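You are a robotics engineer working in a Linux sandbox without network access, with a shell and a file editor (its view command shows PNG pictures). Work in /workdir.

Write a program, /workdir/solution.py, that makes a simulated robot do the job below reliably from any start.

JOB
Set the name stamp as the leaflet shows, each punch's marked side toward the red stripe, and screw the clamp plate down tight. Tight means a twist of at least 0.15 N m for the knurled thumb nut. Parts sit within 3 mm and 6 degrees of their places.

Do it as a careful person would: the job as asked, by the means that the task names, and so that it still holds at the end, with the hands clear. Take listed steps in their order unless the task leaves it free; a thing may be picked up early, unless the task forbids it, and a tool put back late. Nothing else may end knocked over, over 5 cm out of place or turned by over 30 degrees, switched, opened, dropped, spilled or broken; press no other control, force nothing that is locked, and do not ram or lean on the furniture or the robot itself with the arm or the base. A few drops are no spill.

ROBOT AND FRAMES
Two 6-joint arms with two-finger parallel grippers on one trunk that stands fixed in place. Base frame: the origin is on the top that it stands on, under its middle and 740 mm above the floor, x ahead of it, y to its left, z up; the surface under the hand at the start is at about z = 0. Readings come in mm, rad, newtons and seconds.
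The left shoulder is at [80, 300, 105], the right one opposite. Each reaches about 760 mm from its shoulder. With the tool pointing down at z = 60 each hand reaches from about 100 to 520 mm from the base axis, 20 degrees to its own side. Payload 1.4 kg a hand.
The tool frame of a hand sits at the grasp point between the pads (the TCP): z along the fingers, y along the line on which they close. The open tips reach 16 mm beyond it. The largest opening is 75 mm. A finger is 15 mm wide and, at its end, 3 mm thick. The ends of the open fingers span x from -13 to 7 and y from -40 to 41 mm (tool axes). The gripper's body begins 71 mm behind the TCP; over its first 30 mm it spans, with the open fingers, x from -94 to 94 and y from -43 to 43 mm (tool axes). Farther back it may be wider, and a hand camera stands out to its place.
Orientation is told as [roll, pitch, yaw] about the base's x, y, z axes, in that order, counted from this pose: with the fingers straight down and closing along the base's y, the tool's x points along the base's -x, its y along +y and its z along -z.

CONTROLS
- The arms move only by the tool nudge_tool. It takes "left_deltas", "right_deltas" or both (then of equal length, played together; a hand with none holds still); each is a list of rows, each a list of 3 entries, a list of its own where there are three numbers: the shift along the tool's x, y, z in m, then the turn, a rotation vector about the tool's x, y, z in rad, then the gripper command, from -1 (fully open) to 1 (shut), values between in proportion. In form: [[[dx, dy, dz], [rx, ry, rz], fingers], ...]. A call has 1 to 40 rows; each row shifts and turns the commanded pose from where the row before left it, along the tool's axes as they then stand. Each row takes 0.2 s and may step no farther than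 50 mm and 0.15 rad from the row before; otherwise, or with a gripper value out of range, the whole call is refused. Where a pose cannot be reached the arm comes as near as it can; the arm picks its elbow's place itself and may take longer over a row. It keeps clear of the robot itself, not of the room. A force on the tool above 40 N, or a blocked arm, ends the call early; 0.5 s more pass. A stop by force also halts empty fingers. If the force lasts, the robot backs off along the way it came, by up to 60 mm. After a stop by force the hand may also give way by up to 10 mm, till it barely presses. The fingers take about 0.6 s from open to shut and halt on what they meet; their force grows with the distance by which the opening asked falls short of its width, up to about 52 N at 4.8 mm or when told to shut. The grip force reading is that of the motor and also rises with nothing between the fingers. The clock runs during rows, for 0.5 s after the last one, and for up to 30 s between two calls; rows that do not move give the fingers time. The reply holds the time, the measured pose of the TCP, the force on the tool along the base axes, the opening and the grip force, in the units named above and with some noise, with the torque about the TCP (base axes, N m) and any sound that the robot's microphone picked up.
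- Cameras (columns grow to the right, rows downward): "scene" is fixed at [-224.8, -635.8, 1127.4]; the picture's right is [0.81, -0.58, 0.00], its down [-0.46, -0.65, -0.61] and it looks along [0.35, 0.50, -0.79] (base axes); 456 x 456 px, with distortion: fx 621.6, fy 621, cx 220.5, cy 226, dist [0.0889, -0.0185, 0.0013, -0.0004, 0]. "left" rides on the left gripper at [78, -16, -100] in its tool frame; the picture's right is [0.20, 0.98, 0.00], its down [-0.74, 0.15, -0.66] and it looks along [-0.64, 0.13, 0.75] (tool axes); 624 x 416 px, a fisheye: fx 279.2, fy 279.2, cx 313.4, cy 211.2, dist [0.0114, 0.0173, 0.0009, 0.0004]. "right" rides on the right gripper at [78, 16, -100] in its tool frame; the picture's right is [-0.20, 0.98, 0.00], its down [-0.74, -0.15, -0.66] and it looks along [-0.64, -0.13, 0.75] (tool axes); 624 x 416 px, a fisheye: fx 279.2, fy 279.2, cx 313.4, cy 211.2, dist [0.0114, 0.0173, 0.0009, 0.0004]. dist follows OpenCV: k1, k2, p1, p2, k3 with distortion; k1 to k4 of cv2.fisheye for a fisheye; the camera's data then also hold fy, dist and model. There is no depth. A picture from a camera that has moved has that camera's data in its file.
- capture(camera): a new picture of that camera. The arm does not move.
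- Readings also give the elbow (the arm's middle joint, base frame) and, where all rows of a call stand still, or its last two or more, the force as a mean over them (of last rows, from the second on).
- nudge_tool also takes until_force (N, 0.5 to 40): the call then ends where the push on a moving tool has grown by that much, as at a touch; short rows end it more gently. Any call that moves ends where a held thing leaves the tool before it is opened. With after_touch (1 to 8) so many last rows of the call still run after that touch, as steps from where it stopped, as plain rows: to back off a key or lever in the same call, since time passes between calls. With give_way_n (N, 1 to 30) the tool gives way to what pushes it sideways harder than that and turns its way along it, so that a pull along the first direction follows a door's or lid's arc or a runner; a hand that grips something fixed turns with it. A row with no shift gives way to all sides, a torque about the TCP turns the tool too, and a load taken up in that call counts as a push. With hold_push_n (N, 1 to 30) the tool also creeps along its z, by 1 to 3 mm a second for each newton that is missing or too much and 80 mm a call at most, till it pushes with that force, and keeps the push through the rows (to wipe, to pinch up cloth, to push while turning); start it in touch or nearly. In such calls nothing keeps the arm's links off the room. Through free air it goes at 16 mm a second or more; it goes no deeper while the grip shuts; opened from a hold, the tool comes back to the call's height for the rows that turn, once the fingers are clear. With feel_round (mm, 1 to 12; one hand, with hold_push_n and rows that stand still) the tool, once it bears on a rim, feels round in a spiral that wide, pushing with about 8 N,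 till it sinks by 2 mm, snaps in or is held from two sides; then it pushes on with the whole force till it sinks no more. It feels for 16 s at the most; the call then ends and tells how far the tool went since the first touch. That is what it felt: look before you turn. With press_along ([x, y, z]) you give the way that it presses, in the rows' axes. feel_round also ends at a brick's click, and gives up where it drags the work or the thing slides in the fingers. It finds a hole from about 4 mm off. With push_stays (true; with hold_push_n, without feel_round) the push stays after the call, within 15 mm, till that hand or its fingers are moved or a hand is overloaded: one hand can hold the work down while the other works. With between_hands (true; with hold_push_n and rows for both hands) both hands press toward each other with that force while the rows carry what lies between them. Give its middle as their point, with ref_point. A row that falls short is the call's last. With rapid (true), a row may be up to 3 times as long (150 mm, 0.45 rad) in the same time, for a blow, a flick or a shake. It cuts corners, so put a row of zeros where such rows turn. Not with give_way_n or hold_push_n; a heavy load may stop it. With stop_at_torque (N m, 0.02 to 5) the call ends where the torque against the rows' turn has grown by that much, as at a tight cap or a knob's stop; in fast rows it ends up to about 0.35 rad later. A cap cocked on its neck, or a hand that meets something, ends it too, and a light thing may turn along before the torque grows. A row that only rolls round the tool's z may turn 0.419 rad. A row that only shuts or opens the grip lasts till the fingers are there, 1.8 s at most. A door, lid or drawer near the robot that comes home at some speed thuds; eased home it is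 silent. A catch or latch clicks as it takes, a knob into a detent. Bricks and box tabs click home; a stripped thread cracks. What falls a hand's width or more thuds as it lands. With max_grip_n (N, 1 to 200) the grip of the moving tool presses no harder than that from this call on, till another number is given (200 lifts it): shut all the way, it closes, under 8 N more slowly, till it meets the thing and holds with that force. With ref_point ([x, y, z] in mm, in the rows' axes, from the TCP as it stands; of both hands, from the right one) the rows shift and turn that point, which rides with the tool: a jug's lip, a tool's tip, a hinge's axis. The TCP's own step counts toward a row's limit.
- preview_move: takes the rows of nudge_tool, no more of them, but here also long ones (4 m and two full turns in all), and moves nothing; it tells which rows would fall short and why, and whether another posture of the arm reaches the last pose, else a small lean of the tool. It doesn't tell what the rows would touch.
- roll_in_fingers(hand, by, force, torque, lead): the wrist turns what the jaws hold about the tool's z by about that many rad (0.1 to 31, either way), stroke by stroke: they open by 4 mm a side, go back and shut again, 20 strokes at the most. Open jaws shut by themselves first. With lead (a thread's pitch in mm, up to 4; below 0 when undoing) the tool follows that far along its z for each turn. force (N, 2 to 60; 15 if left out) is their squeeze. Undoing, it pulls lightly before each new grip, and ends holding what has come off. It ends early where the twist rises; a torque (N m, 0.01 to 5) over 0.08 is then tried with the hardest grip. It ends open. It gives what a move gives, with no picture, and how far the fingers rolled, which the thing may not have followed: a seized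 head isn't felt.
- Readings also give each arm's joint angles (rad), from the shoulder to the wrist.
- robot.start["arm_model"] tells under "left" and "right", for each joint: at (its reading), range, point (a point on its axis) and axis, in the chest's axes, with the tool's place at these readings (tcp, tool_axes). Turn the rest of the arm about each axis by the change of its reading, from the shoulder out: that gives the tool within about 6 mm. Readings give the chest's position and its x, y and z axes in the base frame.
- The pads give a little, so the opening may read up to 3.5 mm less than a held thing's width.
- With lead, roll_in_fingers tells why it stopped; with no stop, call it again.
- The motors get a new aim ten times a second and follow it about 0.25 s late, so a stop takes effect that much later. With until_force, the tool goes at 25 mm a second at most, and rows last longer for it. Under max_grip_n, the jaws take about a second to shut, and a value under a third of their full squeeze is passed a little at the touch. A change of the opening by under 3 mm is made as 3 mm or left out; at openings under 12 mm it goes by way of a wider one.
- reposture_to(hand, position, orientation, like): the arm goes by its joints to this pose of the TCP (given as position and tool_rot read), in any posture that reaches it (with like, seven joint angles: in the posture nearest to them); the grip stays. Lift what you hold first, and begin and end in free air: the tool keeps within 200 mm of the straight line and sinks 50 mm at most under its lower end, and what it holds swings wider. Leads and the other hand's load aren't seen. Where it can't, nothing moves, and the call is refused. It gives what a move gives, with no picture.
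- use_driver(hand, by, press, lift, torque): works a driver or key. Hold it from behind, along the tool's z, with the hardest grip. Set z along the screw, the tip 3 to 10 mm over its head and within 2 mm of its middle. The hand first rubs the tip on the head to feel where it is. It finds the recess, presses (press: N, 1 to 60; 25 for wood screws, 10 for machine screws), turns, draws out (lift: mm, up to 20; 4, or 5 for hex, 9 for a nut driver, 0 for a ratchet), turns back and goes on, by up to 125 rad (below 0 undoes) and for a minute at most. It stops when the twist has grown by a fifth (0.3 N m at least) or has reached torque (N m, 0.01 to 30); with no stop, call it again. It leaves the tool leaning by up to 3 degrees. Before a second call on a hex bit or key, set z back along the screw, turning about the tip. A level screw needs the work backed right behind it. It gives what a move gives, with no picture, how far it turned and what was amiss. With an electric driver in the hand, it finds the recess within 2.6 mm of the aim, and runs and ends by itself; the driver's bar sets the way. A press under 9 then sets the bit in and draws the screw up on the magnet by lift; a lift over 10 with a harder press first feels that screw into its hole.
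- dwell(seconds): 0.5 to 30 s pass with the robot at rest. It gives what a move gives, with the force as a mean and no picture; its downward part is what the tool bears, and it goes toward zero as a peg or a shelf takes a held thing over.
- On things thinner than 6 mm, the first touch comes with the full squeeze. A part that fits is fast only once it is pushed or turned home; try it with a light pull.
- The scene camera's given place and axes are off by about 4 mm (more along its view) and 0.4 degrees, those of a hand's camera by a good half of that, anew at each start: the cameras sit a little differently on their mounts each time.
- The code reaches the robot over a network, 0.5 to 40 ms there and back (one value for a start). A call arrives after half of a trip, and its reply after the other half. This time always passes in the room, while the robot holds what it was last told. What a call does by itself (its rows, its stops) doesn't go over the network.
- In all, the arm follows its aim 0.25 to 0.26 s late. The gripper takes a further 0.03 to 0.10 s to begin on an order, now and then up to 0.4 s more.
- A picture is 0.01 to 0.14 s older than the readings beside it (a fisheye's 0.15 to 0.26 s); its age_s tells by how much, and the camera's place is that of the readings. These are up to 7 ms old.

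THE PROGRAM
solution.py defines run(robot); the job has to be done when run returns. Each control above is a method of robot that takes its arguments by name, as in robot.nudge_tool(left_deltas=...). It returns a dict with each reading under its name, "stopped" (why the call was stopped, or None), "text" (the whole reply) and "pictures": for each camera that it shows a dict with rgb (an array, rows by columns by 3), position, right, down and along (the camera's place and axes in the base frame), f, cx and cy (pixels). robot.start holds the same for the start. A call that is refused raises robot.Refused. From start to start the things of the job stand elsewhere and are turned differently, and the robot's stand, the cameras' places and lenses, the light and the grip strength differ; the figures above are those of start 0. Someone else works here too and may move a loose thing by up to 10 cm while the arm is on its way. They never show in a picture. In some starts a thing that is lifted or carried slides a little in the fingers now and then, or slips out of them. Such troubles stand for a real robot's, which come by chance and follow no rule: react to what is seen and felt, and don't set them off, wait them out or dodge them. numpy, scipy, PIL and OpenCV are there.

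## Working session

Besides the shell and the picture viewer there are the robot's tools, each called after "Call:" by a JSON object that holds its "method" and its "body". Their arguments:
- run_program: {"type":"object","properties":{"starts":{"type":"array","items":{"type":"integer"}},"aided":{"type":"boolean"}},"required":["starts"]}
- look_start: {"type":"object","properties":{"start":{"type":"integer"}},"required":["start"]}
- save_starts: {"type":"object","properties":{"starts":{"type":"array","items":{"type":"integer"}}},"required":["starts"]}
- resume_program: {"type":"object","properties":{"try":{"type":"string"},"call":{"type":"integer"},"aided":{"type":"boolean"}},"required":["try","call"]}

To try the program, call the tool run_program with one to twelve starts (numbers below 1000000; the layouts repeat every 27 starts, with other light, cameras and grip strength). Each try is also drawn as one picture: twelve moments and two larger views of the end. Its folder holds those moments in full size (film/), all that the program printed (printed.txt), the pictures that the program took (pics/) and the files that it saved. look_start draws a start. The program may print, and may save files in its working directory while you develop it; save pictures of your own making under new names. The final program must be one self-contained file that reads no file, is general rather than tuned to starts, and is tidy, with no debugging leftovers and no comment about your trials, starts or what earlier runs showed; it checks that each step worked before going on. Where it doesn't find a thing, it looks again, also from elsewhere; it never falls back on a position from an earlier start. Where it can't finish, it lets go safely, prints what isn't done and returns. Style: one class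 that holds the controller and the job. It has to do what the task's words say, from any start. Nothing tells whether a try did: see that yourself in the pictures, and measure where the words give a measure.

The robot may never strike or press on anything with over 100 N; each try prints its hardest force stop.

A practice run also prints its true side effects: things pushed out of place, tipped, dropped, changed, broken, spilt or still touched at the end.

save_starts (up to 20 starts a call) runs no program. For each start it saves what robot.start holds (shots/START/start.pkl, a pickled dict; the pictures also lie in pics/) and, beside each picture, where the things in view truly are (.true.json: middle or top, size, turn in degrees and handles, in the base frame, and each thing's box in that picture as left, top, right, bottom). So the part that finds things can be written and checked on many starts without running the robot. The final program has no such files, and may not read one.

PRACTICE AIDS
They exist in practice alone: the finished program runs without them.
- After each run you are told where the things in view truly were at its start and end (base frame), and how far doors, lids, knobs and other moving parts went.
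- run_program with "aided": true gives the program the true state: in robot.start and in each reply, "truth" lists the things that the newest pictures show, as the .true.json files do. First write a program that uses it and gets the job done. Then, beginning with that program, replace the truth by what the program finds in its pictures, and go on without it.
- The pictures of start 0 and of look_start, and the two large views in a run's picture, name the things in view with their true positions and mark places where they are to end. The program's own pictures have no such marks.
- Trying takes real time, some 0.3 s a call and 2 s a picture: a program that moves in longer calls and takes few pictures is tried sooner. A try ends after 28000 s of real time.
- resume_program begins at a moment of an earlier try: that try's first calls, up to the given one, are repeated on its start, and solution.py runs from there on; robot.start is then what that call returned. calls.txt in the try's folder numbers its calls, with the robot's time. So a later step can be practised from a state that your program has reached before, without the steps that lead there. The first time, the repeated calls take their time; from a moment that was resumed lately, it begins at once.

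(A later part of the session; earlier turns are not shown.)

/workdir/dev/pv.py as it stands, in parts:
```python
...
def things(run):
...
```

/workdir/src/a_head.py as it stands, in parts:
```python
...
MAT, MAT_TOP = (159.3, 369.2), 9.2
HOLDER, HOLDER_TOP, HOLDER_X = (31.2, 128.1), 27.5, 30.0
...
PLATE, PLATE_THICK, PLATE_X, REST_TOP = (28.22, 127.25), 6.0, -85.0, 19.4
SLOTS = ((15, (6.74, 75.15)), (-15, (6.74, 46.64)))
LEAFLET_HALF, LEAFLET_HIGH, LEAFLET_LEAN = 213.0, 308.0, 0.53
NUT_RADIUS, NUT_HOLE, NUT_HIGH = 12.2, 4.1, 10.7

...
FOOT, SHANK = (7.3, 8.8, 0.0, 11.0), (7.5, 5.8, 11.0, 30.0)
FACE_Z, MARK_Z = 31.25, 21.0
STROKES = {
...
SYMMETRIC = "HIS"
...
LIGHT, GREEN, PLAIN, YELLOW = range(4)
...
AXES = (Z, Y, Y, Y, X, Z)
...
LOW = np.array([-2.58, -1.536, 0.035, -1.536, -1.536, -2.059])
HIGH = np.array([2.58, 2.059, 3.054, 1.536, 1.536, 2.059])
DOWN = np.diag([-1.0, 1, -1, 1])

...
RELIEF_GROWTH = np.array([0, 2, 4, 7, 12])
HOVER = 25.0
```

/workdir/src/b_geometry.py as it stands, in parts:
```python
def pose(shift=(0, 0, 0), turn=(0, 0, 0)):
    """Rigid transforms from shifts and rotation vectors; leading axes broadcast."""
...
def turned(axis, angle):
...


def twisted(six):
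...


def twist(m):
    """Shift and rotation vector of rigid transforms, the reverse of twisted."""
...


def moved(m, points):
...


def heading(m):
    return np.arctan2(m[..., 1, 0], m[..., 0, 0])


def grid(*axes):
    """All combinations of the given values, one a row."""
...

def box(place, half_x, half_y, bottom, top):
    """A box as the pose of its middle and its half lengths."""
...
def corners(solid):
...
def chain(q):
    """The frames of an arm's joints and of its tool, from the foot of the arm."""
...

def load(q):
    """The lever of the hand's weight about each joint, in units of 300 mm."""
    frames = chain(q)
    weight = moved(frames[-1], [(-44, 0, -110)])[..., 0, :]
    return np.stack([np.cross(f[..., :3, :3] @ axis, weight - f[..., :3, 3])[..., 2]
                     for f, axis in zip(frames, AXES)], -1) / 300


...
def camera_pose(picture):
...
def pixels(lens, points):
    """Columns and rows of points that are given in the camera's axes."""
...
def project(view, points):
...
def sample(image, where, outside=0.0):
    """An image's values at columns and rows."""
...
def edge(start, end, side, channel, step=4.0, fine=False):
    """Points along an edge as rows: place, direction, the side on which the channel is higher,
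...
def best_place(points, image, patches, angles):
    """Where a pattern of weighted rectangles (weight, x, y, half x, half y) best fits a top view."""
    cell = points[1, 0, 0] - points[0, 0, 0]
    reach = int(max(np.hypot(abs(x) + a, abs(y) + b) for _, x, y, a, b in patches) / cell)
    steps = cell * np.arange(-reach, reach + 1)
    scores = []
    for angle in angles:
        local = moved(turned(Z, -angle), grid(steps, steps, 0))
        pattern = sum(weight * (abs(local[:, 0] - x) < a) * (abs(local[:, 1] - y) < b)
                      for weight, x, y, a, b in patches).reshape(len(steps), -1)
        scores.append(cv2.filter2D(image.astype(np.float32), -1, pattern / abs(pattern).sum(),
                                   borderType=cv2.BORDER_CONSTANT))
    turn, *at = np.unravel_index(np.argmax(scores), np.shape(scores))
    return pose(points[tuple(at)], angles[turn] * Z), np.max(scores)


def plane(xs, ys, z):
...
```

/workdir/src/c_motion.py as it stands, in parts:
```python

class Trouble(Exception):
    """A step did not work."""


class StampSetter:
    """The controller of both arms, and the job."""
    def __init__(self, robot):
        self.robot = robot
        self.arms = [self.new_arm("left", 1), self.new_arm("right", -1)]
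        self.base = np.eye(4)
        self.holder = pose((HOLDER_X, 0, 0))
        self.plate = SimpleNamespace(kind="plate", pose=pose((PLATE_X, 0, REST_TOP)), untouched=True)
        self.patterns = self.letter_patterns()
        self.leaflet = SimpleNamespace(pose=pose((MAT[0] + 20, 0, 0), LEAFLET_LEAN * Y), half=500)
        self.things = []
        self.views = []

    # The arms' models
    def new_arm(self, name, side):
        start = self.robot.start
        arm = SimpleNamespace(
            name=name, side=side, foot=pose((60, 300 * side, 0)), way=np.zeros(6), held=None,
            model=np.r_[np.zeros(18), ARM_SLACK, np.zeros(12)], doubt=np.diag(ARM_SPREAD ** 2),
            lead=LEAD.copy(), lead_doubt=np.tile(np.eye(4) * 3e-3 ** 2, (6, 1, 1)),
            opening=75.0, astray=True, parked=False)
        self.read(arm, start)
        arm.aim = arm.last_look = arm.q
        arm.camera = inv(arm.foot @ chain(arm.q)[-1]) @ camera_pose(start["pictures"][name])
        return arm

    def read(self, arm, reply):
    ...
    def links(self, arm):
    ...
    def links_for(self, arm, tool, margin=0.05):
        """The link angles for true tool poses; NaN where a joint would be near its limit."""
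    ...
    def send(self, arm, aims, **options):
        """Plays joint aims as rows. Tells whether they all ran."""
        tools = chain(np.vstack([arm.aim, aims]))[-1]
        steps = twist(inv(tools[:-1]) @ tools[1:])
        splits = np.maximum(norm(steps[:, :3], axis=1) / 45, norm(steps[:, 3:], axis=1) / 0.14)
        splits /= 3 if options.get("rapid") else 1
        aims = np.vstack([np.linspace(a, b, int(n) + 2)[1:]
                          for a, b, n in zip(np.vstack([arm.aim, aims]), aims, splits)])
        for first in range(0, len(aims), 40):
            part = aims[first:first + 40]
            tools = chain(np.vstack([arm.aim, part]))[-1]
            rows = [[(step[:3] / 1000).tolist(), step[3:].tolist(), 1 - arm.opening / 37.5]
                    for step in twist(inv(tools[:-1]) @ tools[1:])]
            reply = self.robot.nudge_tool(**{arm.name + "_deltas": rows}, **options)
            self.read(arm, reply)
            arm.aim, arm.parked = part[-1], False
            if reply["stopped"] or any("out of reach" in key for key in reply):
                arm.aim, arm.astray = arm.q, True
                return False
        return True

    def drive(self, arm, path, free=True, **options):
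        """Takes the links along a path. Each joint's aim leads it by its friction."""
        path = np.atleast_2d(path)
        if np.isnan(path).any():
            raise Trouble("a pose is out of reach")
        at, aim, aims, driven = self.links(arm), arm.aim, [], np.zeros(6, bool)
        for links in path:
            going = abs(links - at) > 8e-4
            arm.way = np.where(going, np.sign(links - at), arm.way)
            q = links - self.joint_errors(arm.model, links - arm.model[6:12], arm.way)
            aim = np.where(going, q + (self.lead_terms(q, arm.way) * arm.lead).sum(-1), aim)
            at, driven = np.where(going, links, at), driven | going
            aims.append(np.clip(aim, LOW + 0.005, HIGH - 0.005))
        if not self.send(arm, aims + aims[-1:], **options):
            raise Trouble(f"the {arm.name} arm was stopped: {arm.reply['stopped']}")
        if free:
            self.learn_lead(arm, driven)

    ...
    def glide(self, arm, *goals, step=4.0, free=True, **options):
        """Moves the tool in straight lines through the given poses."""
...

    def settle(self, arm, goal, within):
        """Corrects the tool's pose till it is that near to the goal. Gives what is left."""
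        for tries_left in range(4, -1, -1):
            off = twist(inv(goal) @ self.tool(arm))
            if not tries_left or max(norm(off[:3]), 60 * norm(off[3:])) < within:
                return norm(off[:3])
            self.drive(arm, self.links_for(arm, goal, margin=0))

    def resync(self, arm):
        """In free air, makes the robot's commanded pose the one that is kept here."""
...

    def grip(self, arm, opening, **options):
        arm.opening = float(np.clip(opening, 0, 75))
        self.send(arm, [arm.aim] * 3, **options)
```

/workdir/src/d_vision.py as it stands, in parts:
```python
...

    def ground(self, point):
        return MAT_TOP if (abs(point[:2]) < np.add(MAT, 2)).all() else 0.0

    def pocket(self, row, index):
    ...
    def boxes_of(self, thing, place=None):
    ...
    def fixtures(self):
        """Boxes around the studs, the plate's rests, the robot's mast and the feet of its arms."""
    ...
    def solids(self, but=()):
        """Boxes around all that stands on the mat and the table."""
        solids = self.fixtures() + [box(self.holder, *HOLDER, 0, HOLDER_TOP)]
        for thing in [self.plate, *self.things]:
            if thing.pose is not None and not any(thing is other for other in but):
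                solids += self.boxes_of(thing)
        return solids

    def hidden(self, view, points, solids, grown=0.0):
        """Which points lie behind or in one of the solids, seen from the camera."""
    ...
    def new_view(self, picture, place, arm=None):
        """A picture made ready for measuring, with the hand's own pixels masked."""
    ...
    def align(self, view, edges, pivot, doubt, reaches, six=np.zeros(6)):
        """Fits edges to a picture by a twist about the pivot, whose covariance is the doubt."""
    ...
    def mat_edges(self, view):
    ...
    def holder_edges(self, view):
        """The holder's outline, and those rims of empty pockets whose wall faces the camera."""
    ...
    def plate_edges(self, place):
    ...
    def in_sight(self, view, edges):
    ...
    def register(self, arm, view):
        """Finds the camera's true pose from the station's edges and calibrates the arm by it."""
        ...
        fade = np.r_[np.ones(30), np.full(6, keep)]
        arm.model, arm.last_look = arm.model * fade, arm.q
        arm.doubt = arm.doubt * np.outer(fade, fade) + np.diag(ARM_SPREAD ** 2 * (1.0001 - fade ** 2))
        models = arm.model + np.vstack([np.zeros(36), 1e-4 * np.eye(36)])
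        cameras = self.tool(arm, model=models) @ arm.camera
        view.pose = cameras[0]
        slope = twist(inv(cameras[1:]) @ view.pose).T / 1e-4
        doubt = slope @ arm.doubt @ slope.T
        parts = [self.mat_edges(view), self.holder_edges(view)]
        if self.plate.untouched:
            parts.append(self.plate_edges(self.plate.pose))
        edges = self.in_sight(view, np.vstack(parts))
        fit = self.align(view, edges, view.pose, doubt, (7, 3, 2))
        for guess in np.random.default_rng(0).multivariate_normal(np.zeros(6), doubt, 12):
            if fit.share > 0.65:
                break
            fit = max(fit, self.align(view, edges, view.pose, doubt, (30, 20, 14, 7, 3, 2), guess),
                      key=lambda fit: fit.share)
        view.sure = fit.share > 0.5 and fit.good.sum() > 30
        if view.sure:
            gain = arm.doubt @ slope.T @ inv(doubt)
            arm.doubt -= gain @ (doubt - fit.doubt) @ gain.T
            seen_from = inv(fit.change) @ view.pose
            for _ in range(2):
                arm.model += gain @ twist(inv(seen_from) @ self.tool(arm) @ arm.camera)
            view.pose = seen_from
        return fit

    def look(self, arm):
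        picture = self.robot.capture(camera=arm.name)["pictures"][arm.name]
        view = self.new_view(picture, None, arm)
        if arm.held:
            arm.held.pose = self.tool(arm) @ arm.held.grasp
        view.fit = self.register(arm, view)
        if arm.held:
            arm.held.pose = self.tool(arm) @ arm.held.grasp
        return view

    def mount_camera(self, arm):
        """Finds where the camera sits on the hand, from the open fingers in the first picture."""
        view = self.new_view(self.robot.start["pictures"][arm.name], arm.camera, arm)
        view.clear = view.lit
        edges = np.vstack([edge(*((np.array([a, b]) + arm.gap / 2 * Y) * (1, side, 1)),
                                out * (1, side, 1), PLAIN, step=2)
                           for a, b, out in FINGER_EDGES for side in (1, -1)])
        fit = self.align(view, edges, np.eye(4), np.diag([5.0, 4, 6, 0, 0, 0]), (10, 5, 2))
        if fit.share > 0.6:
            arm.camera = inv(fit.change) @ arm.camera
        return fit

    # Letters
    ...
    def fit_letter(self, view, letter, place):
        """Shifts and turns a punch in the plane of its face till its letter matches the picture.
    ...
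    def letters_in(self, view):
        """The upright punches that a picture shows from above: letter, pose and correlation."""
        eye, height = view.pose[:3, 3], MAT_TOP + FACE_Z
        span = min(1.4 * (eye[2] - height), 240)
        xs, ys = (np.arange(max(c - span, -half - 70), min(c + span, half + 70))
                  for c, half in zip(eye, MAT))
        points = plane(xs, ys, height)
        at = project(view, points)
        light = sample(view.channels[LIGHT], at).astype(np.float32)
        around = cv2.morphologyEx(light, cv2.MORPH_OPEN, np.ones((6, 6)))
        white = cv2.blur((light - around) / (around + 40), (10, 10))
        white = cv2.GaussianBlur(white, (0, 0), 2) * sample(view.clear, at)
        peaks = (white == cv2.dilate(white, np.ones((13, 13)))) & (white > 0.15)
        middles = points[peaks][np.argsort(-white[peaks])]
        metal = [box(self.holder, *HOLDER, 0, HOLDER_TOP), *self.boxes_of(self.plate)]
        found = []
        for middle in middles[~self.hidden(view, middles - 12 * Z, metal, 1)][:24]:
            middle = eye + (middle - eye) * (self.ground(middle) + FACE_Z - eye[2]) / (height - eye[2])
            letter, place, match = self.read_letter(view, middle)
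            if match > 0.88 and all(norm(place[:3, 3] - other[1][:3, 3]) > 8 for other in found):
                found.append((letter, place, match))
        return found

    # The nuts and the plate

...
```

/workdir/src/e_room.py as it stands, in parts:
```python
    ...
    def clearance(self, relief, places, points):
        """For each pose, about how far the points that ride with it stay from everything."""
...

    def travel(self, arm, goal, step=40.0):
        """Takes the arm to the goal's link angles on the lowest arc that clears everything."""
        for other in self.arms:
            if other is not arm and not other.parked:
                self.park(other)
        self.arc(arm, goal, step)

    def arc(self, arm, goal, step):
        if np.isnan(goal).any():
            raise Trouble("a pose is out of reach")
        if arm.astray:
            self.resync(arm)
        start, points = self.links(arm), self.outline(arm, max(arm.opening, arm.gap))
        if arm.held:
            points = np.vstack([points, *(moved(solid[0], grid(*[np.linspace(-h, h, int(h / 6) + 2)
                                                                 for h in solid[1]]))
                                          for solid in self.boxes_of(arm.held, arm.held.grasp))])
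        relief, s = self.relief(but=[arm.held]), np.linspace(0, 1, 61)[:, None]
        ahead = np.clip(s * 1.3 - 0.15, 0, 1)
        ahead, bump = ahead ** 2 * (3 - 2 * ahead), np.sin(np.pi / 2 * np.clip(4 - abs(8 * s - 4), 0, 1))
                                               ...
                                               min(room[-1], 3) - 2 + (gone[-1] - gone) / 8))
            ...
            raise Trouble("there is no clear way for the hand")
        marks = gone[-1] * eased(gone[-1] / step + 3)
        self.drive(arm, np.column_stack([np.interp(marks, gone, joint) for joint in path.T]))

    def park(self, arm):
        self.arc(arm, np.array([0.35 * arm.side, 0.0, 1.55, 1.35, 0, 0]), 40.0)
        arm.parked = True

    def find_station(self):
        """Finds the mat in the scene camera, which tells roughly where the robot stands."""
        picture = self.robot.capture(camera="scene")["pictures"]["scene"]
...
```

View /workdir/v/a.png

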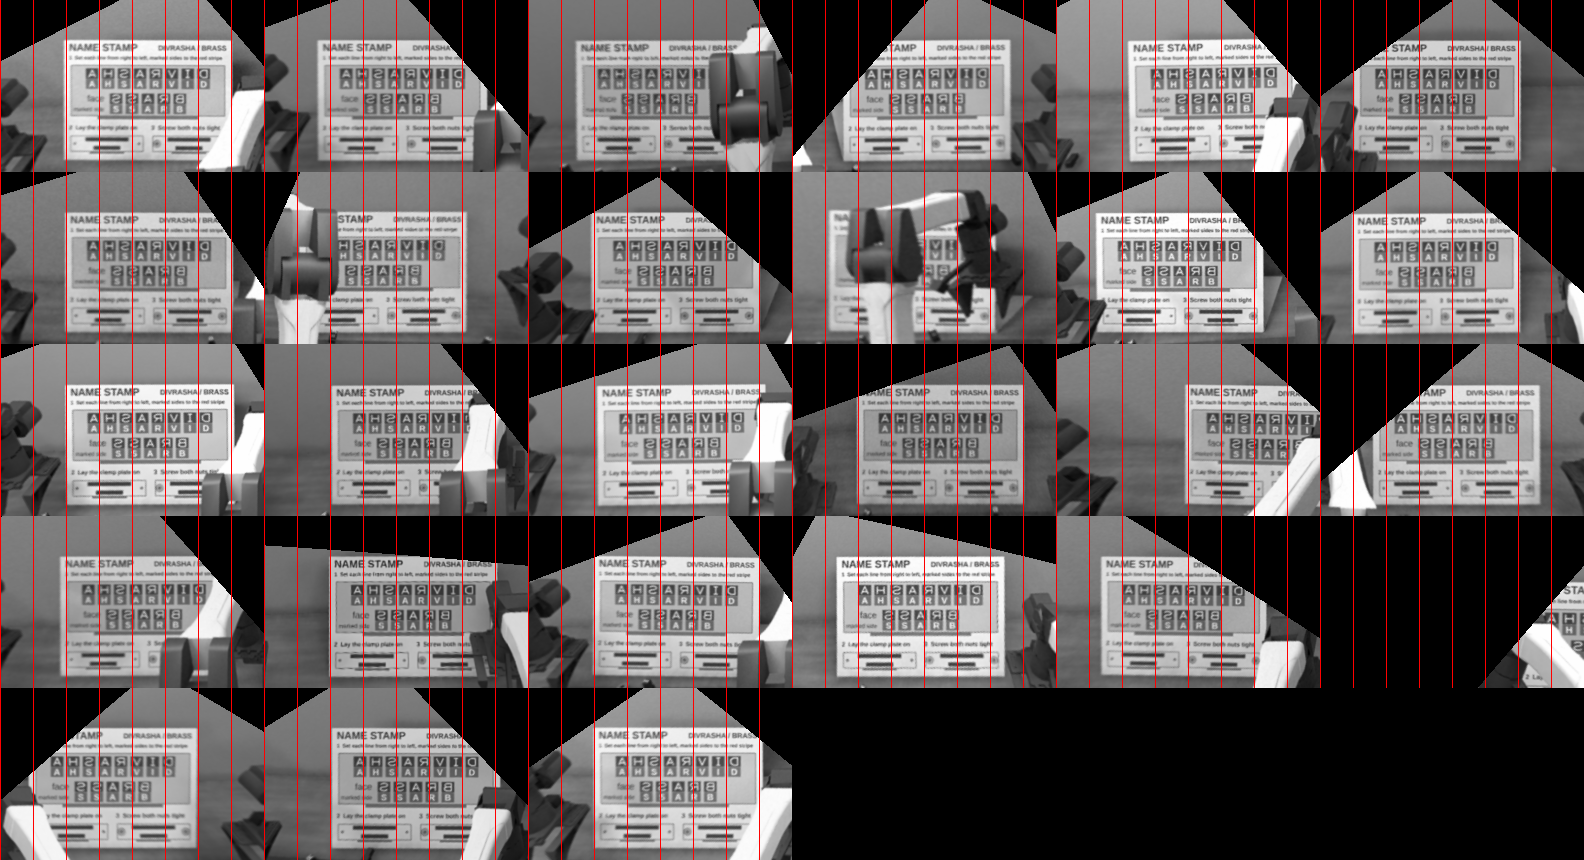

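```bash
cd /workdir && python3 - <<'E'
import re
def sub(p,*pairs):
    s=open(p).read()
    for a,b in pairs:
        assert a in s,(p,a); s=s.replace(a,b)
    open(p,'w').write(s)
sub('src/a_head.py',
('LEAFLET_HALF, LEAFLET_HIGH, LEAFLET_LEAN = 213.0, 308.0, 0.53','LEAFLET_HALF, LEAFLET_LEAN = 210.0, 0.53'),
('NUT_RADIUS, NUT_HOLE, NUT_HIGH = 12.2, 4.1, 10.7','NUT_RADIUS, NUT_HIGH, THREAD, THREAD_START = 12.4, 10.7, 1.25, 40.3'),
('FACE_Z, MARK_Z = 31.25, 21.0','FACE_Z, MARK_Z, GRIP_Z = 31.25, 20.0, 22.5'),
('DOWN = np.diag([-1.0, 1, -1, 1])','STIFFNESS = np.array([80, 80, 80, 10, 10, 10])\nDOWN = np.diag([-1.0, 1, -1, 1])'),
('HOVER = 25.0\n','''# Hands and what they carry travel above this height, which nothing on the table reaches.
CEILING = 49.0

# How wide the fingers open for each kind of thing, and between which gaps they hold it.
OPENING = {"punch": 27.0, "nut": 39.0, "plate": 75.0}
HOLD = {"punch": (8.5, 19), "nut": (21, 28), "plate": (52, 59)}
# What it costs to put a thing down and grasp it anew, on the scale of StampSetter.effort.
REGRASP = 12.0
'''))
sub('src/b_geometry.py',
('''def load(q):
    """The lever of the hand's weight about each joint, in units of 300 mm."""
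    frames = chain(q)
    weight = moved(frames[-1], [(-44, 0, -110)])[..., 0, :]
    return np.stack([np.cross(f[..., :3, :3] @ axis, weight - f[..., :3, 3])[..., 2]
                     for f, axis in zip(frames, AXES)], -1) / 300
''','''def torques(q, point, force):
    """The torque about each joint, in N m, of a force at a point of the tool."""
    frames = chain(q)
    at = moved(frames[-1], [point])[..., 0, :]
    return np.stack([np.cross(f[..., :3, :3] @ axis, at - f[..., :3, 3]) @ force
                     for f, axis in zip(frames, AXES)], -1) / 1000


def load(q):
    """The lever of the hand's weight about each joint, in units of 300 mm."""
    return torques(q, (-44, 0, -110), Z) / 0.3
'''),
('''def heading(m):''','''def about(point, change):
    """A change of pose that is given about a point instead of the origin."""
    return pose(point) @ change @ pose(-point)


def heading(m):'''))
open('src/b_geometry.py','a').write('''

def hand_poses(points, yaws, leans, back=0.0):
    """Tool poses that point at given places from above. A lean tips the hand to its camera's side."""
    return (pose(points, np.multiply.outer(yaws, Z)) @ DOWN @ turned(Y, -np.radians(leans))
            @ pose(np.multiply.outer(back, -Z)))


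def body(kind):
    """Points along the edges of a punch or a nut."""
    if kind == "nut":
        return moved(turned(Z, np.radians(np.arange(0, 360, 12))),
                     grid(NUT_RADIUS, 0, (0, NUT_HIGH / 2, NUT_HIGH))).reshape(-1, 3)
    steps = grid(*[np.linspace(-1, 1, 5)] * 3)
    steps = steps[(abs(steps) == 1).sum(1) >= 2]
    return np.vstack([moved(place, steps * half)
                      for place, half in (box(np.eye(4), *part) for part in (FOOT, SHANK))])


def resting(kind, tilts):
    """Poses of a thing that touches the ground with its middle over the origin, for given tilts
    in degrees about x and y."""
    turns = pose(turn=np.radians(np.c_[tilts, np.zeros(len(tilts))]))
    points = moved(turns, body(kind))
    return pose(-np.c_[points[..., :2].mean(1), points[..., 2].min(1)]) @ turns


def grasps_of(kind):
    """The ways to grasp a punch or a nut, as tool poses in its frame."""
    if kind == "nut":
        yaws, leans, backs = grid(np.radians(np.arange(0, 360, 10)), range(-40, 41, 10), (0, 3)).T
        return hand_poses(6 * Z, yaws, leans, backs + 11.5)
    leans = np.r_[-120:-60:15, -60:61:5, 75:121:15]
    yaws, leans, backs = grid(np.pi / 2 * np.arange(4), leans, (0, 4)).T
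    # The grasp sits a little aside, so that the fingers pass the neighbour in the holder.
    aside = np.where((abs(np.cos(yaws)) > 0.5) & (abs(leans) < 35), -3.0, 0.0)
    return hand_poses(GRIP_Z * Z + np.outer(aside, X), yaws, leans, backs + 10)
''')
sub('src/c_motion.py',
('''

class Trouble(Exception):
    """A step did not work."""
''',''),
('Trouble','RuntimeError'),
('''        self.plate = SimpleNamespace(kind="plate", pose=pose((PLATE_X, 0, REST_TOP)), untouched=True)
''','''        self.plate = self.new_thing("plate", pose((PLATE_X, 0, REST_TOP)))
        self.plate_is_landmark = True
'''),
('''pose((MAT[0] + 20, 0, 0), LEAFLET_LEAN * Y), half=500)
        self.things = []
        self.views = []
''','''pose((MAT[0] + 10, 0, 0), LEAFLET_LEAN * Y), half=500)
        self.things, self.views, self.reads = [], [], []
        self.random = np.random.default_rng(0)

    def new_thing(self, kind, place):
        """A punch's letter is None till it is read; sided tells that its marked side is known."""
        return SimpleNamespace(kind=kind, pose=place, letter=None, match=0.0, sided=False,
                               seat=None, grasp=None, tries=0)
'''),
('opening=75.0, astray=True, parked=False)','push=np.zeros(6), opening=75.0, astray=True, parked=False, outlooks=None)'),
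('arm.aim, arm.astray = arm.q, True','arm.aim, arm.push, arm.astray = arm.q, np.zeros(6), True'),
('''    def drive(self, arm, path, free=True, **options):
        """Takes the links along a path. Each joint's aim leads it by its friction."""''',
'''    def drive(self, arm, path, free=True, push=(0, 0, 0), **options):
        """Takes the links along a path. Each joint's aim leads it by its friction, and by what
        it takes to push with the given force. A move that touches something is not free."""'''),
('self.links(arm), arm.aim, [], np.zeros(6, bool)','self.links(arm), arm.aim - arm.push, [], np.zeros(6, bool)'),
('''            aims.append(np.clip(aim, LOW + 0.005, HIGH - 0.005))
        if not self.send(arm, aims + aims[-1:], **options):
''','''            aims.append(aim)
        aims, push = np.array(aims + aims[-1:]), torques(path[-1], 25 * Z, push) / STIFFNESS
        aims += np.linspace(arm.push, push, len(aims))
        arm.push = push
        if not self.send(arm, np.clip(aims, LOW + 0.005, HIGH - 0.005), **options):
'''),
('''    def settle(self, arm, goal, within):
        """Corrects the tool's pose till it is that near to the goal. Gives what is left."""
        for tries_left in range(4, -1, -1):
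            off = twist(inv(goal) @ self.tool(arm))
            if not tries_left or max(norm(off[:3]), 60 * norm(off[3:])) < within:
                return norm(off[:3])
''','''    def settle(self, arm, goal, within, lever=30.0):
        """Corrects the tool's pose till it is that near to the goal, also at so long a lever."""
        for _ in range(5):
            off = twist(about(-goal[:3, 3], self.tool(arm) @ inv(goal)))
            if norm(off * (1, 1, 0.5, 20, 20, lever)) < within:
                break
'''),
('self.send(arm, [arm.aim] * 3, **options)','self.send(arm, [arm.aim] * 2, **options)'),
('def grip(self, arm, opening, **options):','def grip(self, arm, opening):'),
('self.send(arm, [arm.aim] * 2, **options)','self.send(arm, [arm.aim] * 2)'),
)
s=open('src/d_vision.py').read()
s=s[:s.index("    # The nuts and the plate")]+'''    def side_contrast(self, view, punch, side):
        """How uneven a broad side of an upright punch looks; None where it isn't seen well."""
        points = moved(punch.pose, grid(range(-4, 5), side * SHANK[1], MARK_Z + np.arange(-3, 4)))
        sight, at = view.pose[:3, 3] - points[0], project(view, points)
        if (norm(sight) > 280 or side * sight @ punch.pose[:3, 1] < 0.45 * norm(sight)
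                or sample(view.clear, at).min() < 0.99
                or self.hidden(view, points[::2], self.solids(but=[punch]), 1.5).any()):
            return None
        light = sample(view.channels[LIGHT], at)
        return light.std() / (light.mean() + 10)

    # Outlines

    def likeness(self, view, kind, but=()):
        """For each pixel, 1 where it has the colour of a punch or a nut and -1 where it hasn't;
        0 where the hand or something known may be seen."""
        known = np.zeros(view.clear.shape, np.uint8)
        for place, half in self.solids(but if kind == "punch" else [*but, self.plate, self.holder]):
            long = np.eye(3)[half.argmax()]
            cuts = np.linspace(-half.max(), half.max(), int(half.max() / 25) + 2)
            for a, b in zip(cuts, cuts[1:]):
                piece = place @ pose((a + b) / 2 * long), half * (1 - long) + (b - a) / 2 * long + 1.5
                outline = project(view, corners(piece))
                if np.ptp(outline, axis=0).max() < 400:
                    cv2.fillConvexPoly(known, cv2.convexHull(outline.round().astype(np.int32)), 1)
        shown = view.clear * (1 - known)
        like = (view.channels[YELLOW] - 15) / 4 if kind == "nut" else (25 - view.channels[PLAIN]) / 8
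        like = np.where(shown > 0, np.clip(like, -1, 1), -1).astype(np.float32)
        return shown * cv2.morphologyEx(like, cv2.MORPH_CLOSE, np.ones((7, 7)))

    def fit_outline(self, views, thing, places, spread=(3, 3, 0, 0, 0, 0.15)):
        """Moves each of some poses till the thing's edges lie within its colour in all views.
        Gives the best pose and the share of the edges that lie within."""
        points, likes = body(thing.kind), [self.likeness(view, thing.kind, [thing]) for view in views]
        gains = [cv2.GaussianBlur(np.minimum(like, 0.3 * like), (0, 0), 1.2) for like in likes]
        middles = moved(places, points).mean(1, keepdims=True)
        for scale in np.repeat([1, 0.6, 0.35, 0.2, 0.1], 2):
            steps = self.random.normal(size=(len(places), max(12, 60 // len(places)), 6))
            steps[:, 0] = 0
            tried = about(middles, twisted(steps * scale * spread)) @ places[:, None]
            at = moved(tried, points)
            scores = sum(sample(gain, project(view, at)).mean(-1) for view, gain in zip(views, gains))
            places = tried[np.arange(len(places)), scores.argmax(1)]
        self.dbg_scores = scores.max(1) / len(views)  # DBG
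        place = places[scores.max(1).argmax()]
        inner = moved(place, 0.9 * points + 0.1 * points.mean(0))
        like = np.concatenate([sample(like, project(view, inner)) for view, like in zip(views, likes)])
        return place, (like > 0).sum() / max((like != 0).sum(), 0.3 * len(like))

    def fit_plate(self, view, place, spread=(2, 2, 0, 0, 0, .02)):
        fit = self.align(view, self.plate_edges(place), place, np.diag(np.square(spread)), (9, 3, 2))
        return fit.change @ place, fit.share

    def measure(self, view, thing):
        """Where a picture shows a thing, near to its noted pose; None if it isn't there."""
        if thing.kind == "plate":
            place, match = self.fit_plate(view, thing.pose)
        elif thing.letter:
            place, match = self.fit_letter(view, thing.letter, thing.pose)
        else:
            place, match = self.fit_outline([view], thing, thing.pose[None])
        self.say("   measure", thing.kind, thing.letter, twist(inv(thing.pose) @ place) * [1, 1, 1, 57, 57, 57], round(match, 2))  # DBG
        return place if match > 0.7 else None
'''
open('src/d_vision.py','w').write(s)
sub('src/d_vision.py',
('''    def ground(self, point):
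        return MAT_TOP if (abs(point[:2]) < np.add(MAT, 2)).all() else 0.0
''','''    def ground(self, points):
        return np.where((abs(points[..., :2]) < np.add(MAT, 1)).all(-1), MAT_TOP, 0.0)
'''),
('''        solids = self.fixtures() + [box(self.holder, *HOLDER, 0, HOLDER_TOP)]
        for thing in [self.plate, *self.things]:
            if thing.pose is not None and not any(thing is other for other in but):
''','''        solids = self.fixtures()
        if not any(self.holder is other for other in but):
            solids.append(box(self.holder, *HOLDER, 0, HOLDER_TOP))
        for thing in [self.plate, *self.things]:
            if not any(thing is other for other in but):
'''),
('''        parts = [self.mat_edges(view), self.holder_edges(view)]
        if self.plate.untouched:
            parts.append(self.plate_edges(self.plate.pose))
        edges = self.in_sight(view, np.vstack(parts))
''','''        fixed = self.in_sight(view, np.vstack([self.mat_edges(view), self.holder_edges(view)]))
        edges = fixed
        if self.plate_is_landmark:
            edges = np.vstack([fixed, self.in_sight(view, self.plate_edges(self.plate.pose))])
'''),
('''        view.sure = fit.share > 0.5 and fit.good.sum() > 30
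        if view.sure:
''','''        good, seen = (np.add.reduceat(np.r_[part, 0], [0, len(fixed)]) for part in (fit.good, fit.seen))
        if good[0] > 0.75 * seen[0] > 40 and good[1] < 0.3 * seen[1] and seen[1] > 60:
            self.plate_is_landmark, self.plate.seat = False, None
            return self.register(arm, view)
        view.sure = fit.share > 0.5 and fit.good.sum() > 30
        view.fit = fit  # DBG
        if view.sure:
'''),
('''            view.pose = seen_from
        return fit
''','''            view.pose = seen_from
'''),
('view.fit = self.register(arm, view)','self.register(arm, view)'),
('''        view.clear = view.lit
        edges = np.vstack([edge(*(''','''        arm.lens, arm.window = view.lens, cv2.erode(view.clear, np.ones((21, 21)), borderValue=0)
        view.clear = view.lit
        edges = np.vstack([edge(*('''),
('''        if fit.share > 0.6:
            arm.camera = inv(fit.change) @ arm.camera
        return fit
''','''        if fit.share > 0.45:
            arm.camera = inv(fit.change) @ arm.camera
'''),
('if match > 0.88 and all','if match > 0.86 and all'),
)
sub('src/e_room.py',
('Trouble','RuntimeError'),
('''    def travel(self, arm, goal, step=40.0):
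        """Takes the arm to the goal's link angles on the lowest arc that clears everything."""
        for other in self.arms:
            if other is not arm and not other.parked:
                self.park(other)
        self.arc(arm, goal, step)

    def arc(self, arm, goal, step):
        if np.isnan(goal).any():
            raise RuntimeError("a pose is out of reach")
        if arm.astray:
            self.resync(arm)
        start, points = self.links(arm), self.outline(arm, max(arm.opening, arm.gap))
        if arm.held:
            points = np.vstack([points, *(moved(solid[0], grid(*[np.linspace(-h, h, int(h / 6) + 2)
                                                                 for h in solid[1]]))
                                          for solid in self.boxes_of(arm.held, arm.held.grasp))])
        relief, s = self.relief(but=[arm.held]), np.linspace(0, 1, 61)[:, None]
''','''    def carried(self, arm):
        """Points on the hand and on what it holds, in the tool frame."""
        solids = self.boxes_of(arm.held, arm.held.grasp) if arm.held else []
        return np.vstack([self.outline(arm, max(arm.opening, arm.gap)),
                          *(moved(place, grid(*[np.linspace(-h, h, int(h / 6) + 2) for h in half]))
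                            for place, half in solids)])

    def above(self, arm, tool):
        """The pose straight above a tool pose at which the hand is free to travel."""
        return pose(max(0, CEILING + 4 - moved(tool, self.carried(arm))[:, 2].min()) * Z) @ tool

    def rise(self, arm):
        tool = self.tool(arm)
        goal = self.above(arm, tool)
        if goal[2, 3] > tool[2, 3] + 5:
            self.glide(arm, goal, step=7, free=False)

    def travel(self, arm, goal):
        """Takes an arm to the goal's link angles, with the other one out of the way."""
        for other in self.arms:
            if other is not arm and not other.parked:
                self.park(other)
        self.arc(arm, goal)

    def arc(self, arm, goal):
        """Moves the joints on the lowest arc that clears everything."""
        if np.isnan(goal).any():
            raise RuntimeError("a pose is out of reach")
        self.rise(arm)
        if arm.astray:
            self.resync(arm)
        start, points, s = self.links(arm), self.carried(arm), np.linspace(0, 1, 61)[:, None]
        relief = np.maximum(self.relief(but=[arm.held]), CEILING)
'''),
('gone[-1] / step + 3','gone[-1] / 40 + 3'),
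('1.55, 1.35, 0, 0]), 40.0)','1.55, 1.35, 0, 0]))'),
)
s=open('src/e_room.py').read(); s=s[:s.index("\n    def find_station")]; open('src/e_room.py','w').write(s)
E
cat > src/f_search.py <<'E'

    # Finding things

    def find_station(self):
        """Finds the mat in the scene camera, which tells roughly where the robot stands."""
        picture = self.robot.capture(camera="scene")["pictures"]["scene"]
        view = self.new_view(picture, camera_pose(picture))
        points = plane(np.arange(-100, 800, 4), np.arange(-800, 800, 4), MAT_TOP)
        green = view.channels[GREEN] - np.percentile(view.channels[GREEN], 94) + 25
        green = np.clip(sample(green, project(view, points)), -15, 15)
        patches = [(2, 0, 0, *MAT), (-1, 0, 0, *np.add(MAT, 40)), (-2, HOLDER_X, 0, *HOLDER),
                   (-2, PLATE_X, 0, *PLATE)]
        mat = best_place(points, green, patches, np.radians(np.arange(-20, 20.1, 1)))
        self.base = inv(mat @ pose(-MAT_TOP * Z))

    def top_view(self, points, images):
        """The mean of one image for each view of this search, at the points that they show."""
        total, count = 0, 0.3
        for view, image in zip(self.views, images):
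            sight = view.pose[:3, 3] - points
            values = sample(image, project(view, points)) * (sight[..., 2] > 0.5 * norm(sight, axis=-1))
            total, count = total + values, count + abs(values)
        return total / count

    def find_leaflet(self):
        """Finds the leaflet's lower edge, where the wood ends and colourless paper begins."""
        points = plane(np.arange(MAT[0] + 2, 300, 2), np.arange(-450, 450, 2), 6)
        paper = self.top_view(points, [view.clear * np.clip(2 - abs(view.channels[GREEN]) / 5, -1, 1)
                                       for view in self.views])
        patches = [(1, 8, 0, 8, LEAFLET_HALF), (-1, -8, 0, 8, LEAFLET_HALF),
                   (-2, 4, LEAFLET_HALF + 20, 4, 20), (-2, 4, -LEAFLET_HALF - 20, 4, 20)]
        foot = best_place(points, paper, patches, np.radians(np.arange(-15, 15.1, 0.5)))
        self.leaflet = SimpleNamespace(pose=foot @ turned(Y, LEAFLET_LEAN), half=LEAFLET_HALF)
        self.say("leaflet", foot[:2, 3], heading(foot) * 57)  # DBG

    def outlooks(self, arm):
        """The link angles of many safe poses from which an arm can look around."""
        if arm.outlooks is None:
            options = grid(range(-200, 161, 45), range(-420, 421, 60), (85, 120),
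                           np.radians(np.arange(0, 360, 30)), (-25, 0, 25))
            tools = hand_poses(options[:, :3], *options[:, 3:].T)
            tools = tools[np.isfinite(self.effort(arm, tools))]
            tools = tools[self.clearance(np.maximum(self.relief(), CEILING), tools,
                                         self.outline(arm, 75)[::3]) > 11.9]
            arm.outlooks = self.links_for(arm, tools)
        return arm.outlooks

    def sharpness(self, arm, cameras, points, normal):
        """From 0 to 1, how well camera poses show points on surfaces that face the normal."""
        sight = cameras[:, None, :3, 3] - points
        distance = norm(sight, axis=-1)
        return (sample(arm.window, pixels(arm.lens, moved(inv(cameras), points)))
                * np.clip((280 - distance) / 120, 0, 1)
                * np.clip((sight @ normal / distance - 0.64) / 0.22, 0, 1))

    def inspect(self, points, normal=Z, need=0.5):
        """Looks from places that this search has not used yet till the points are seen well."""
        cameras = [self.tool(arm, self.outlooks(arm)) @ arm.camera for arm in self.arms]
        offers = [self.sharpness(*pair, points, normal) for pair in zip(self.arms, cameras)]
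        wanted, eyes = np.full(len(points), need), [view.pose[:3, 3] for view in self.views]
        for _ in range(4 + len(points) // 25):
            choices = []
            for arm, places, offer in zip(self.arms, cameras, offers):
                gain = np.minimum(offer, wanted).sum(1) / need
                for eye in eyes:
                    gain[norm(places[:, :3, 3] - eye, axis=1) < 45] = 0
                gain[gain < 0.3 + len(points) / 150] = 0
                worth = gain / (3 + 1.5 * abs(arm.outlooks - arm.q).max(1) + 8 * arm.parked)
                choices.append((worth.max(), arm, worth.argmax(), places, offer))
            worth, arm, index, places, offer = max(choices, key=lambda choice: choice[0])
            if worth <= 0:
                return
            arm.opening = 75.0
            self.travel(arm, arm.outlooks[index])
            eyes.append(places[index, :3, 3])
            view = self.look(arm)
            if view.sure:
                wanted = np.maximum(wanted - offer[index], 0)
                self.views.append(view)
                self.note_letters(view)

    def note_letters(self, view):
        """Notes the punches that a picture shows beyond doubt, or as an earlier picture did."""
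        for letter, place, match in self.letters_in(view):
            again = any(letter == other and norm(place[:3, 3] - at) < 2.5 for other, at in self.reads)
            self.reads.append((letter, place[:3, 3]))
            if match < 0.93 and not again:
                continue
            punch = self.thing_at("punch", place[:3, 3])
            if not punch:
                punch = self.new_thing("punch", place)
                self.things.append(punch)
            if match > punch.match and not punch.seat:
                if letter in SYMMETRIC and place[:3, 0] @ punch.pose[:3, 0] < 0:
                    place = place @ turned(Z, np.pi)
                same = letter == punch.letter and place[:3, 0] @ punch.pose[:3, 0] > 0.95
                punch.sided = letter not in SYMMETRIC or (punch.sided and same)
                punch.letter, punch.pose, punch.match = letter, place, match

    def thing_at(self, kind, point):
        return next((thing for thing in self.things if thing.kind == kind
                     and norm(moved(thing.pose, body(kind)).mean(0)[:2] - point[:2]) < 12), None)

    def forget(self, thing):
        self.things = [other for other in self.things if other is not thing]

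    def strays(self, kind):
        """The places where all views agree on the colour of a thing that isn't noted yet."""
        points = plane(np.arange(-250, 251, 2), np.arange(-460, 461, 2), 7)
        points[..., 2] += self.ground(points)
        solid = self.top_view(points, [self.likeness(view, kind) for view in self.views]) > 0.5
        sheet = moved(inv(self.leaflet.pose), points)
        solid &= (sheet[..., 0] < 0) | (abs(sheet[..., 1]) > self.leaflet.half)
        labels, count = ndimage.label(ndimage.binary_opening(solid, np.ones((4, 4))))
        blobs = [points[labels == label + 1] for label in range(count)]
        self.say("strays", kind, [(blob.mean(0)[:2].round().tolist(), len(blob)) for blob in blobs])  # DBG
        return [blob.mean(0) for blob in blobs if 30 < len(blob) < 450]

    def close_views(self, point):
        """The few views of this search that show a point from nearest."""
        views = [view for view in self.views if sample(view.clear, project(view, point[None]))[0]]
        return sorted(views, key=lambda view: norm(view.pose[:3, 3] - point))[:4]

    def examine(self, kind, point):
        """Finds how a stray thing lies, by its outline from above and from the side."""
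        tilts = [(0, 0), (40, 0), (90, 0)] if kind == "nut" else [(0, 0), (0, 90), (99, 0), (180, 0)]
        thing, normal = self.new_thing(kind, None), Z
        for looks in range(5):
            if looks or kind == "punch":
                self.inspect(point[None], normal)
            views = self.close_views(point)
            if self.thing_at(kind, point) or not views:
                return
            starts = pose((*point[:2], self.ground(point)), np.outer(np.radians(range(0, 360, 30)), Z))
            starts = (starts @ resting(kind, tilts)[:, None]).reshape(-1, 4, 4)
            thing.pose, match = self.fit_outline(views, thing, starts, (4, 4, 0, 0, 0, 0.2))
            self.say("  examine", kind, point, len(views), "match %.2f" % match, thing.pose[:3, 3], thing.pose[:3, 2], np.sort(self.dbg_scores.reshape(len(tilts), -1))[:, -1], np.sort(self.dbg_scores.reshape(len(tilts), -1))[:, -4])  # DBG
            if match < 0.9 and looks >= 2:
                thing.pose, match = self.fit_outline(views, thing, np.tile(thing.pose, (20, 1, 1)),
                                                     (3, 3, 3, 0.3, 0.3, 0.3))
            point, upright = moved(thing.pose, body(kind)).mean(0), thing.pose[2, 2] > 0.95
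            if match < 0.6 and looks:
                return
            if match > 0.9 and (upright and kind == "nut" or not upright and looks):
                break
            side = np.cross(Z, thing.pose[:3, 2]) if not upright else self.random.normal(size=3) * (X + Y)
            side *= np.sign(side @ (point - views[0].pose[:3, 3])) * (-1) ** looks
            normal = (Z + 0.7 * side / (norm(side) + 1e-6)) / 1.22
        if match > 0.8:
            self.things.append(thing)

    def look_over(self, middle, radius):
        """Begins a new search: looks over the part of the table that lies around a point."""
        points = grid(range(-200, 201, 20), range(-400, 401, 20), 30)
        self.views, self.reads = [], []
        self.inspect(points[norm(points[:, :2] - middle[:2], axis=1) < radius], need=0.15)

    def note_strays(self, middle, radius):
        for kind in ("punch", "nut"):
            for point in self.strays(kind):
                if norm(point[:2] - middle[:2]) < radius + 20 and not self.thing_at(kind, point):
                    self.examine(kind, point)
        self.say("things", [(t.letter or t.kind, t.pose[:2, 3].round().astype(int).tolist(), round(heading(t.pose) * 57.3), round(t.match, 2)) for t in self.things if not t.seat])  # DBG

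    def search(self, middle=np.zeros(2), radius=500):
        self.look_over(middle, radius)
        self.note_strays(middle, radius)

    def find_marked_side(self, punch):
        """Turns the noted pose of a punch with a symmetric letter so that -y is its marked side."""
        self.views = []
        for side in (-1, 1, -1, 1):
            normal = (0.8 * side * punch.pose[:3, 1] + 0.6 * Z)
            seen = len(self.views)
            self.inspect(moved(punch.pose, [MARK_Z * Z]), normal)
            for view in self.views[seen:]:
                self.note_mark(view, punch)
            if punch.sided:
                return
        self.forget(punch)
        raise RuntimeError(f"the marked side of punch {punch.letter} was not seen")

    def note_mark(self, view, punch):
        place, match = self.fit_letter(view, punch.letter, punch.pose)
        if punch.sided or match < 0.75:
            return
        for side in (-1, 1):
            contrast = self.side_contrast(view, self.new_thing("punch", place), side, punch)
            if contrast is not None and not 0.085 < contrast < 0.15:
                self.say("  mark", punch.letter, punch.pose[:2, 3], side, round(contrast, 3))  # DBG
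                if (contrast > 0.1) == (side > 0):
                    punch.pose = punch.pose @ turned(Z, np.pi)
                punch.sided = True
E
python3 - <<'E'
def sub(p,*pairs):
    s=open(p).read()
    for a,b in pairs:
        assert a in s,(p,a); s=s.replace(a,b)
    open(p,'w').write(s)
sub('/workdir/src/b_geometry.py',("angles[turn] * Z), np.max(scores)","angles[turn] * Z)"))
sub('/workdir/src/d_vision.py',
('def side_contrast(self, view, punch, side):','def side_contrast(self, view, punch, place, side):'),
('moved(punch.pose, grid(range(-4, 5)','moved(place, grid(range(-4, 5)'),('sight @ punch.pose[:3, 1]','sight @ place[:3, 1]'))
sub('/workdir/src/f_search.py',('self.side_contrast(view, self.new_thing("punch", place), side, punch)','self.side_contrast(view, punch, place, side)'),
('''        self.say("things",''','''        for punch in self.things:
            for view in self.close_views(punch.pose[:3, 3]) if punch.letter else ():
                self.note_mark(view, punch)
        self.say("things",'''),
('''        place, match = self.fit_letter(view, punch.letter, punch.pose)
        if punch.sided or match < 0.75:
            return
        for side in (-1, 1):
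''','''        if punch.sided:
            return
        place, match = self.fit_letter(view, punch.letter, punch.pose)
        for side in (-1, 1) if match > 0.75 else ():
'''))
E
```

```text
(no output)
```

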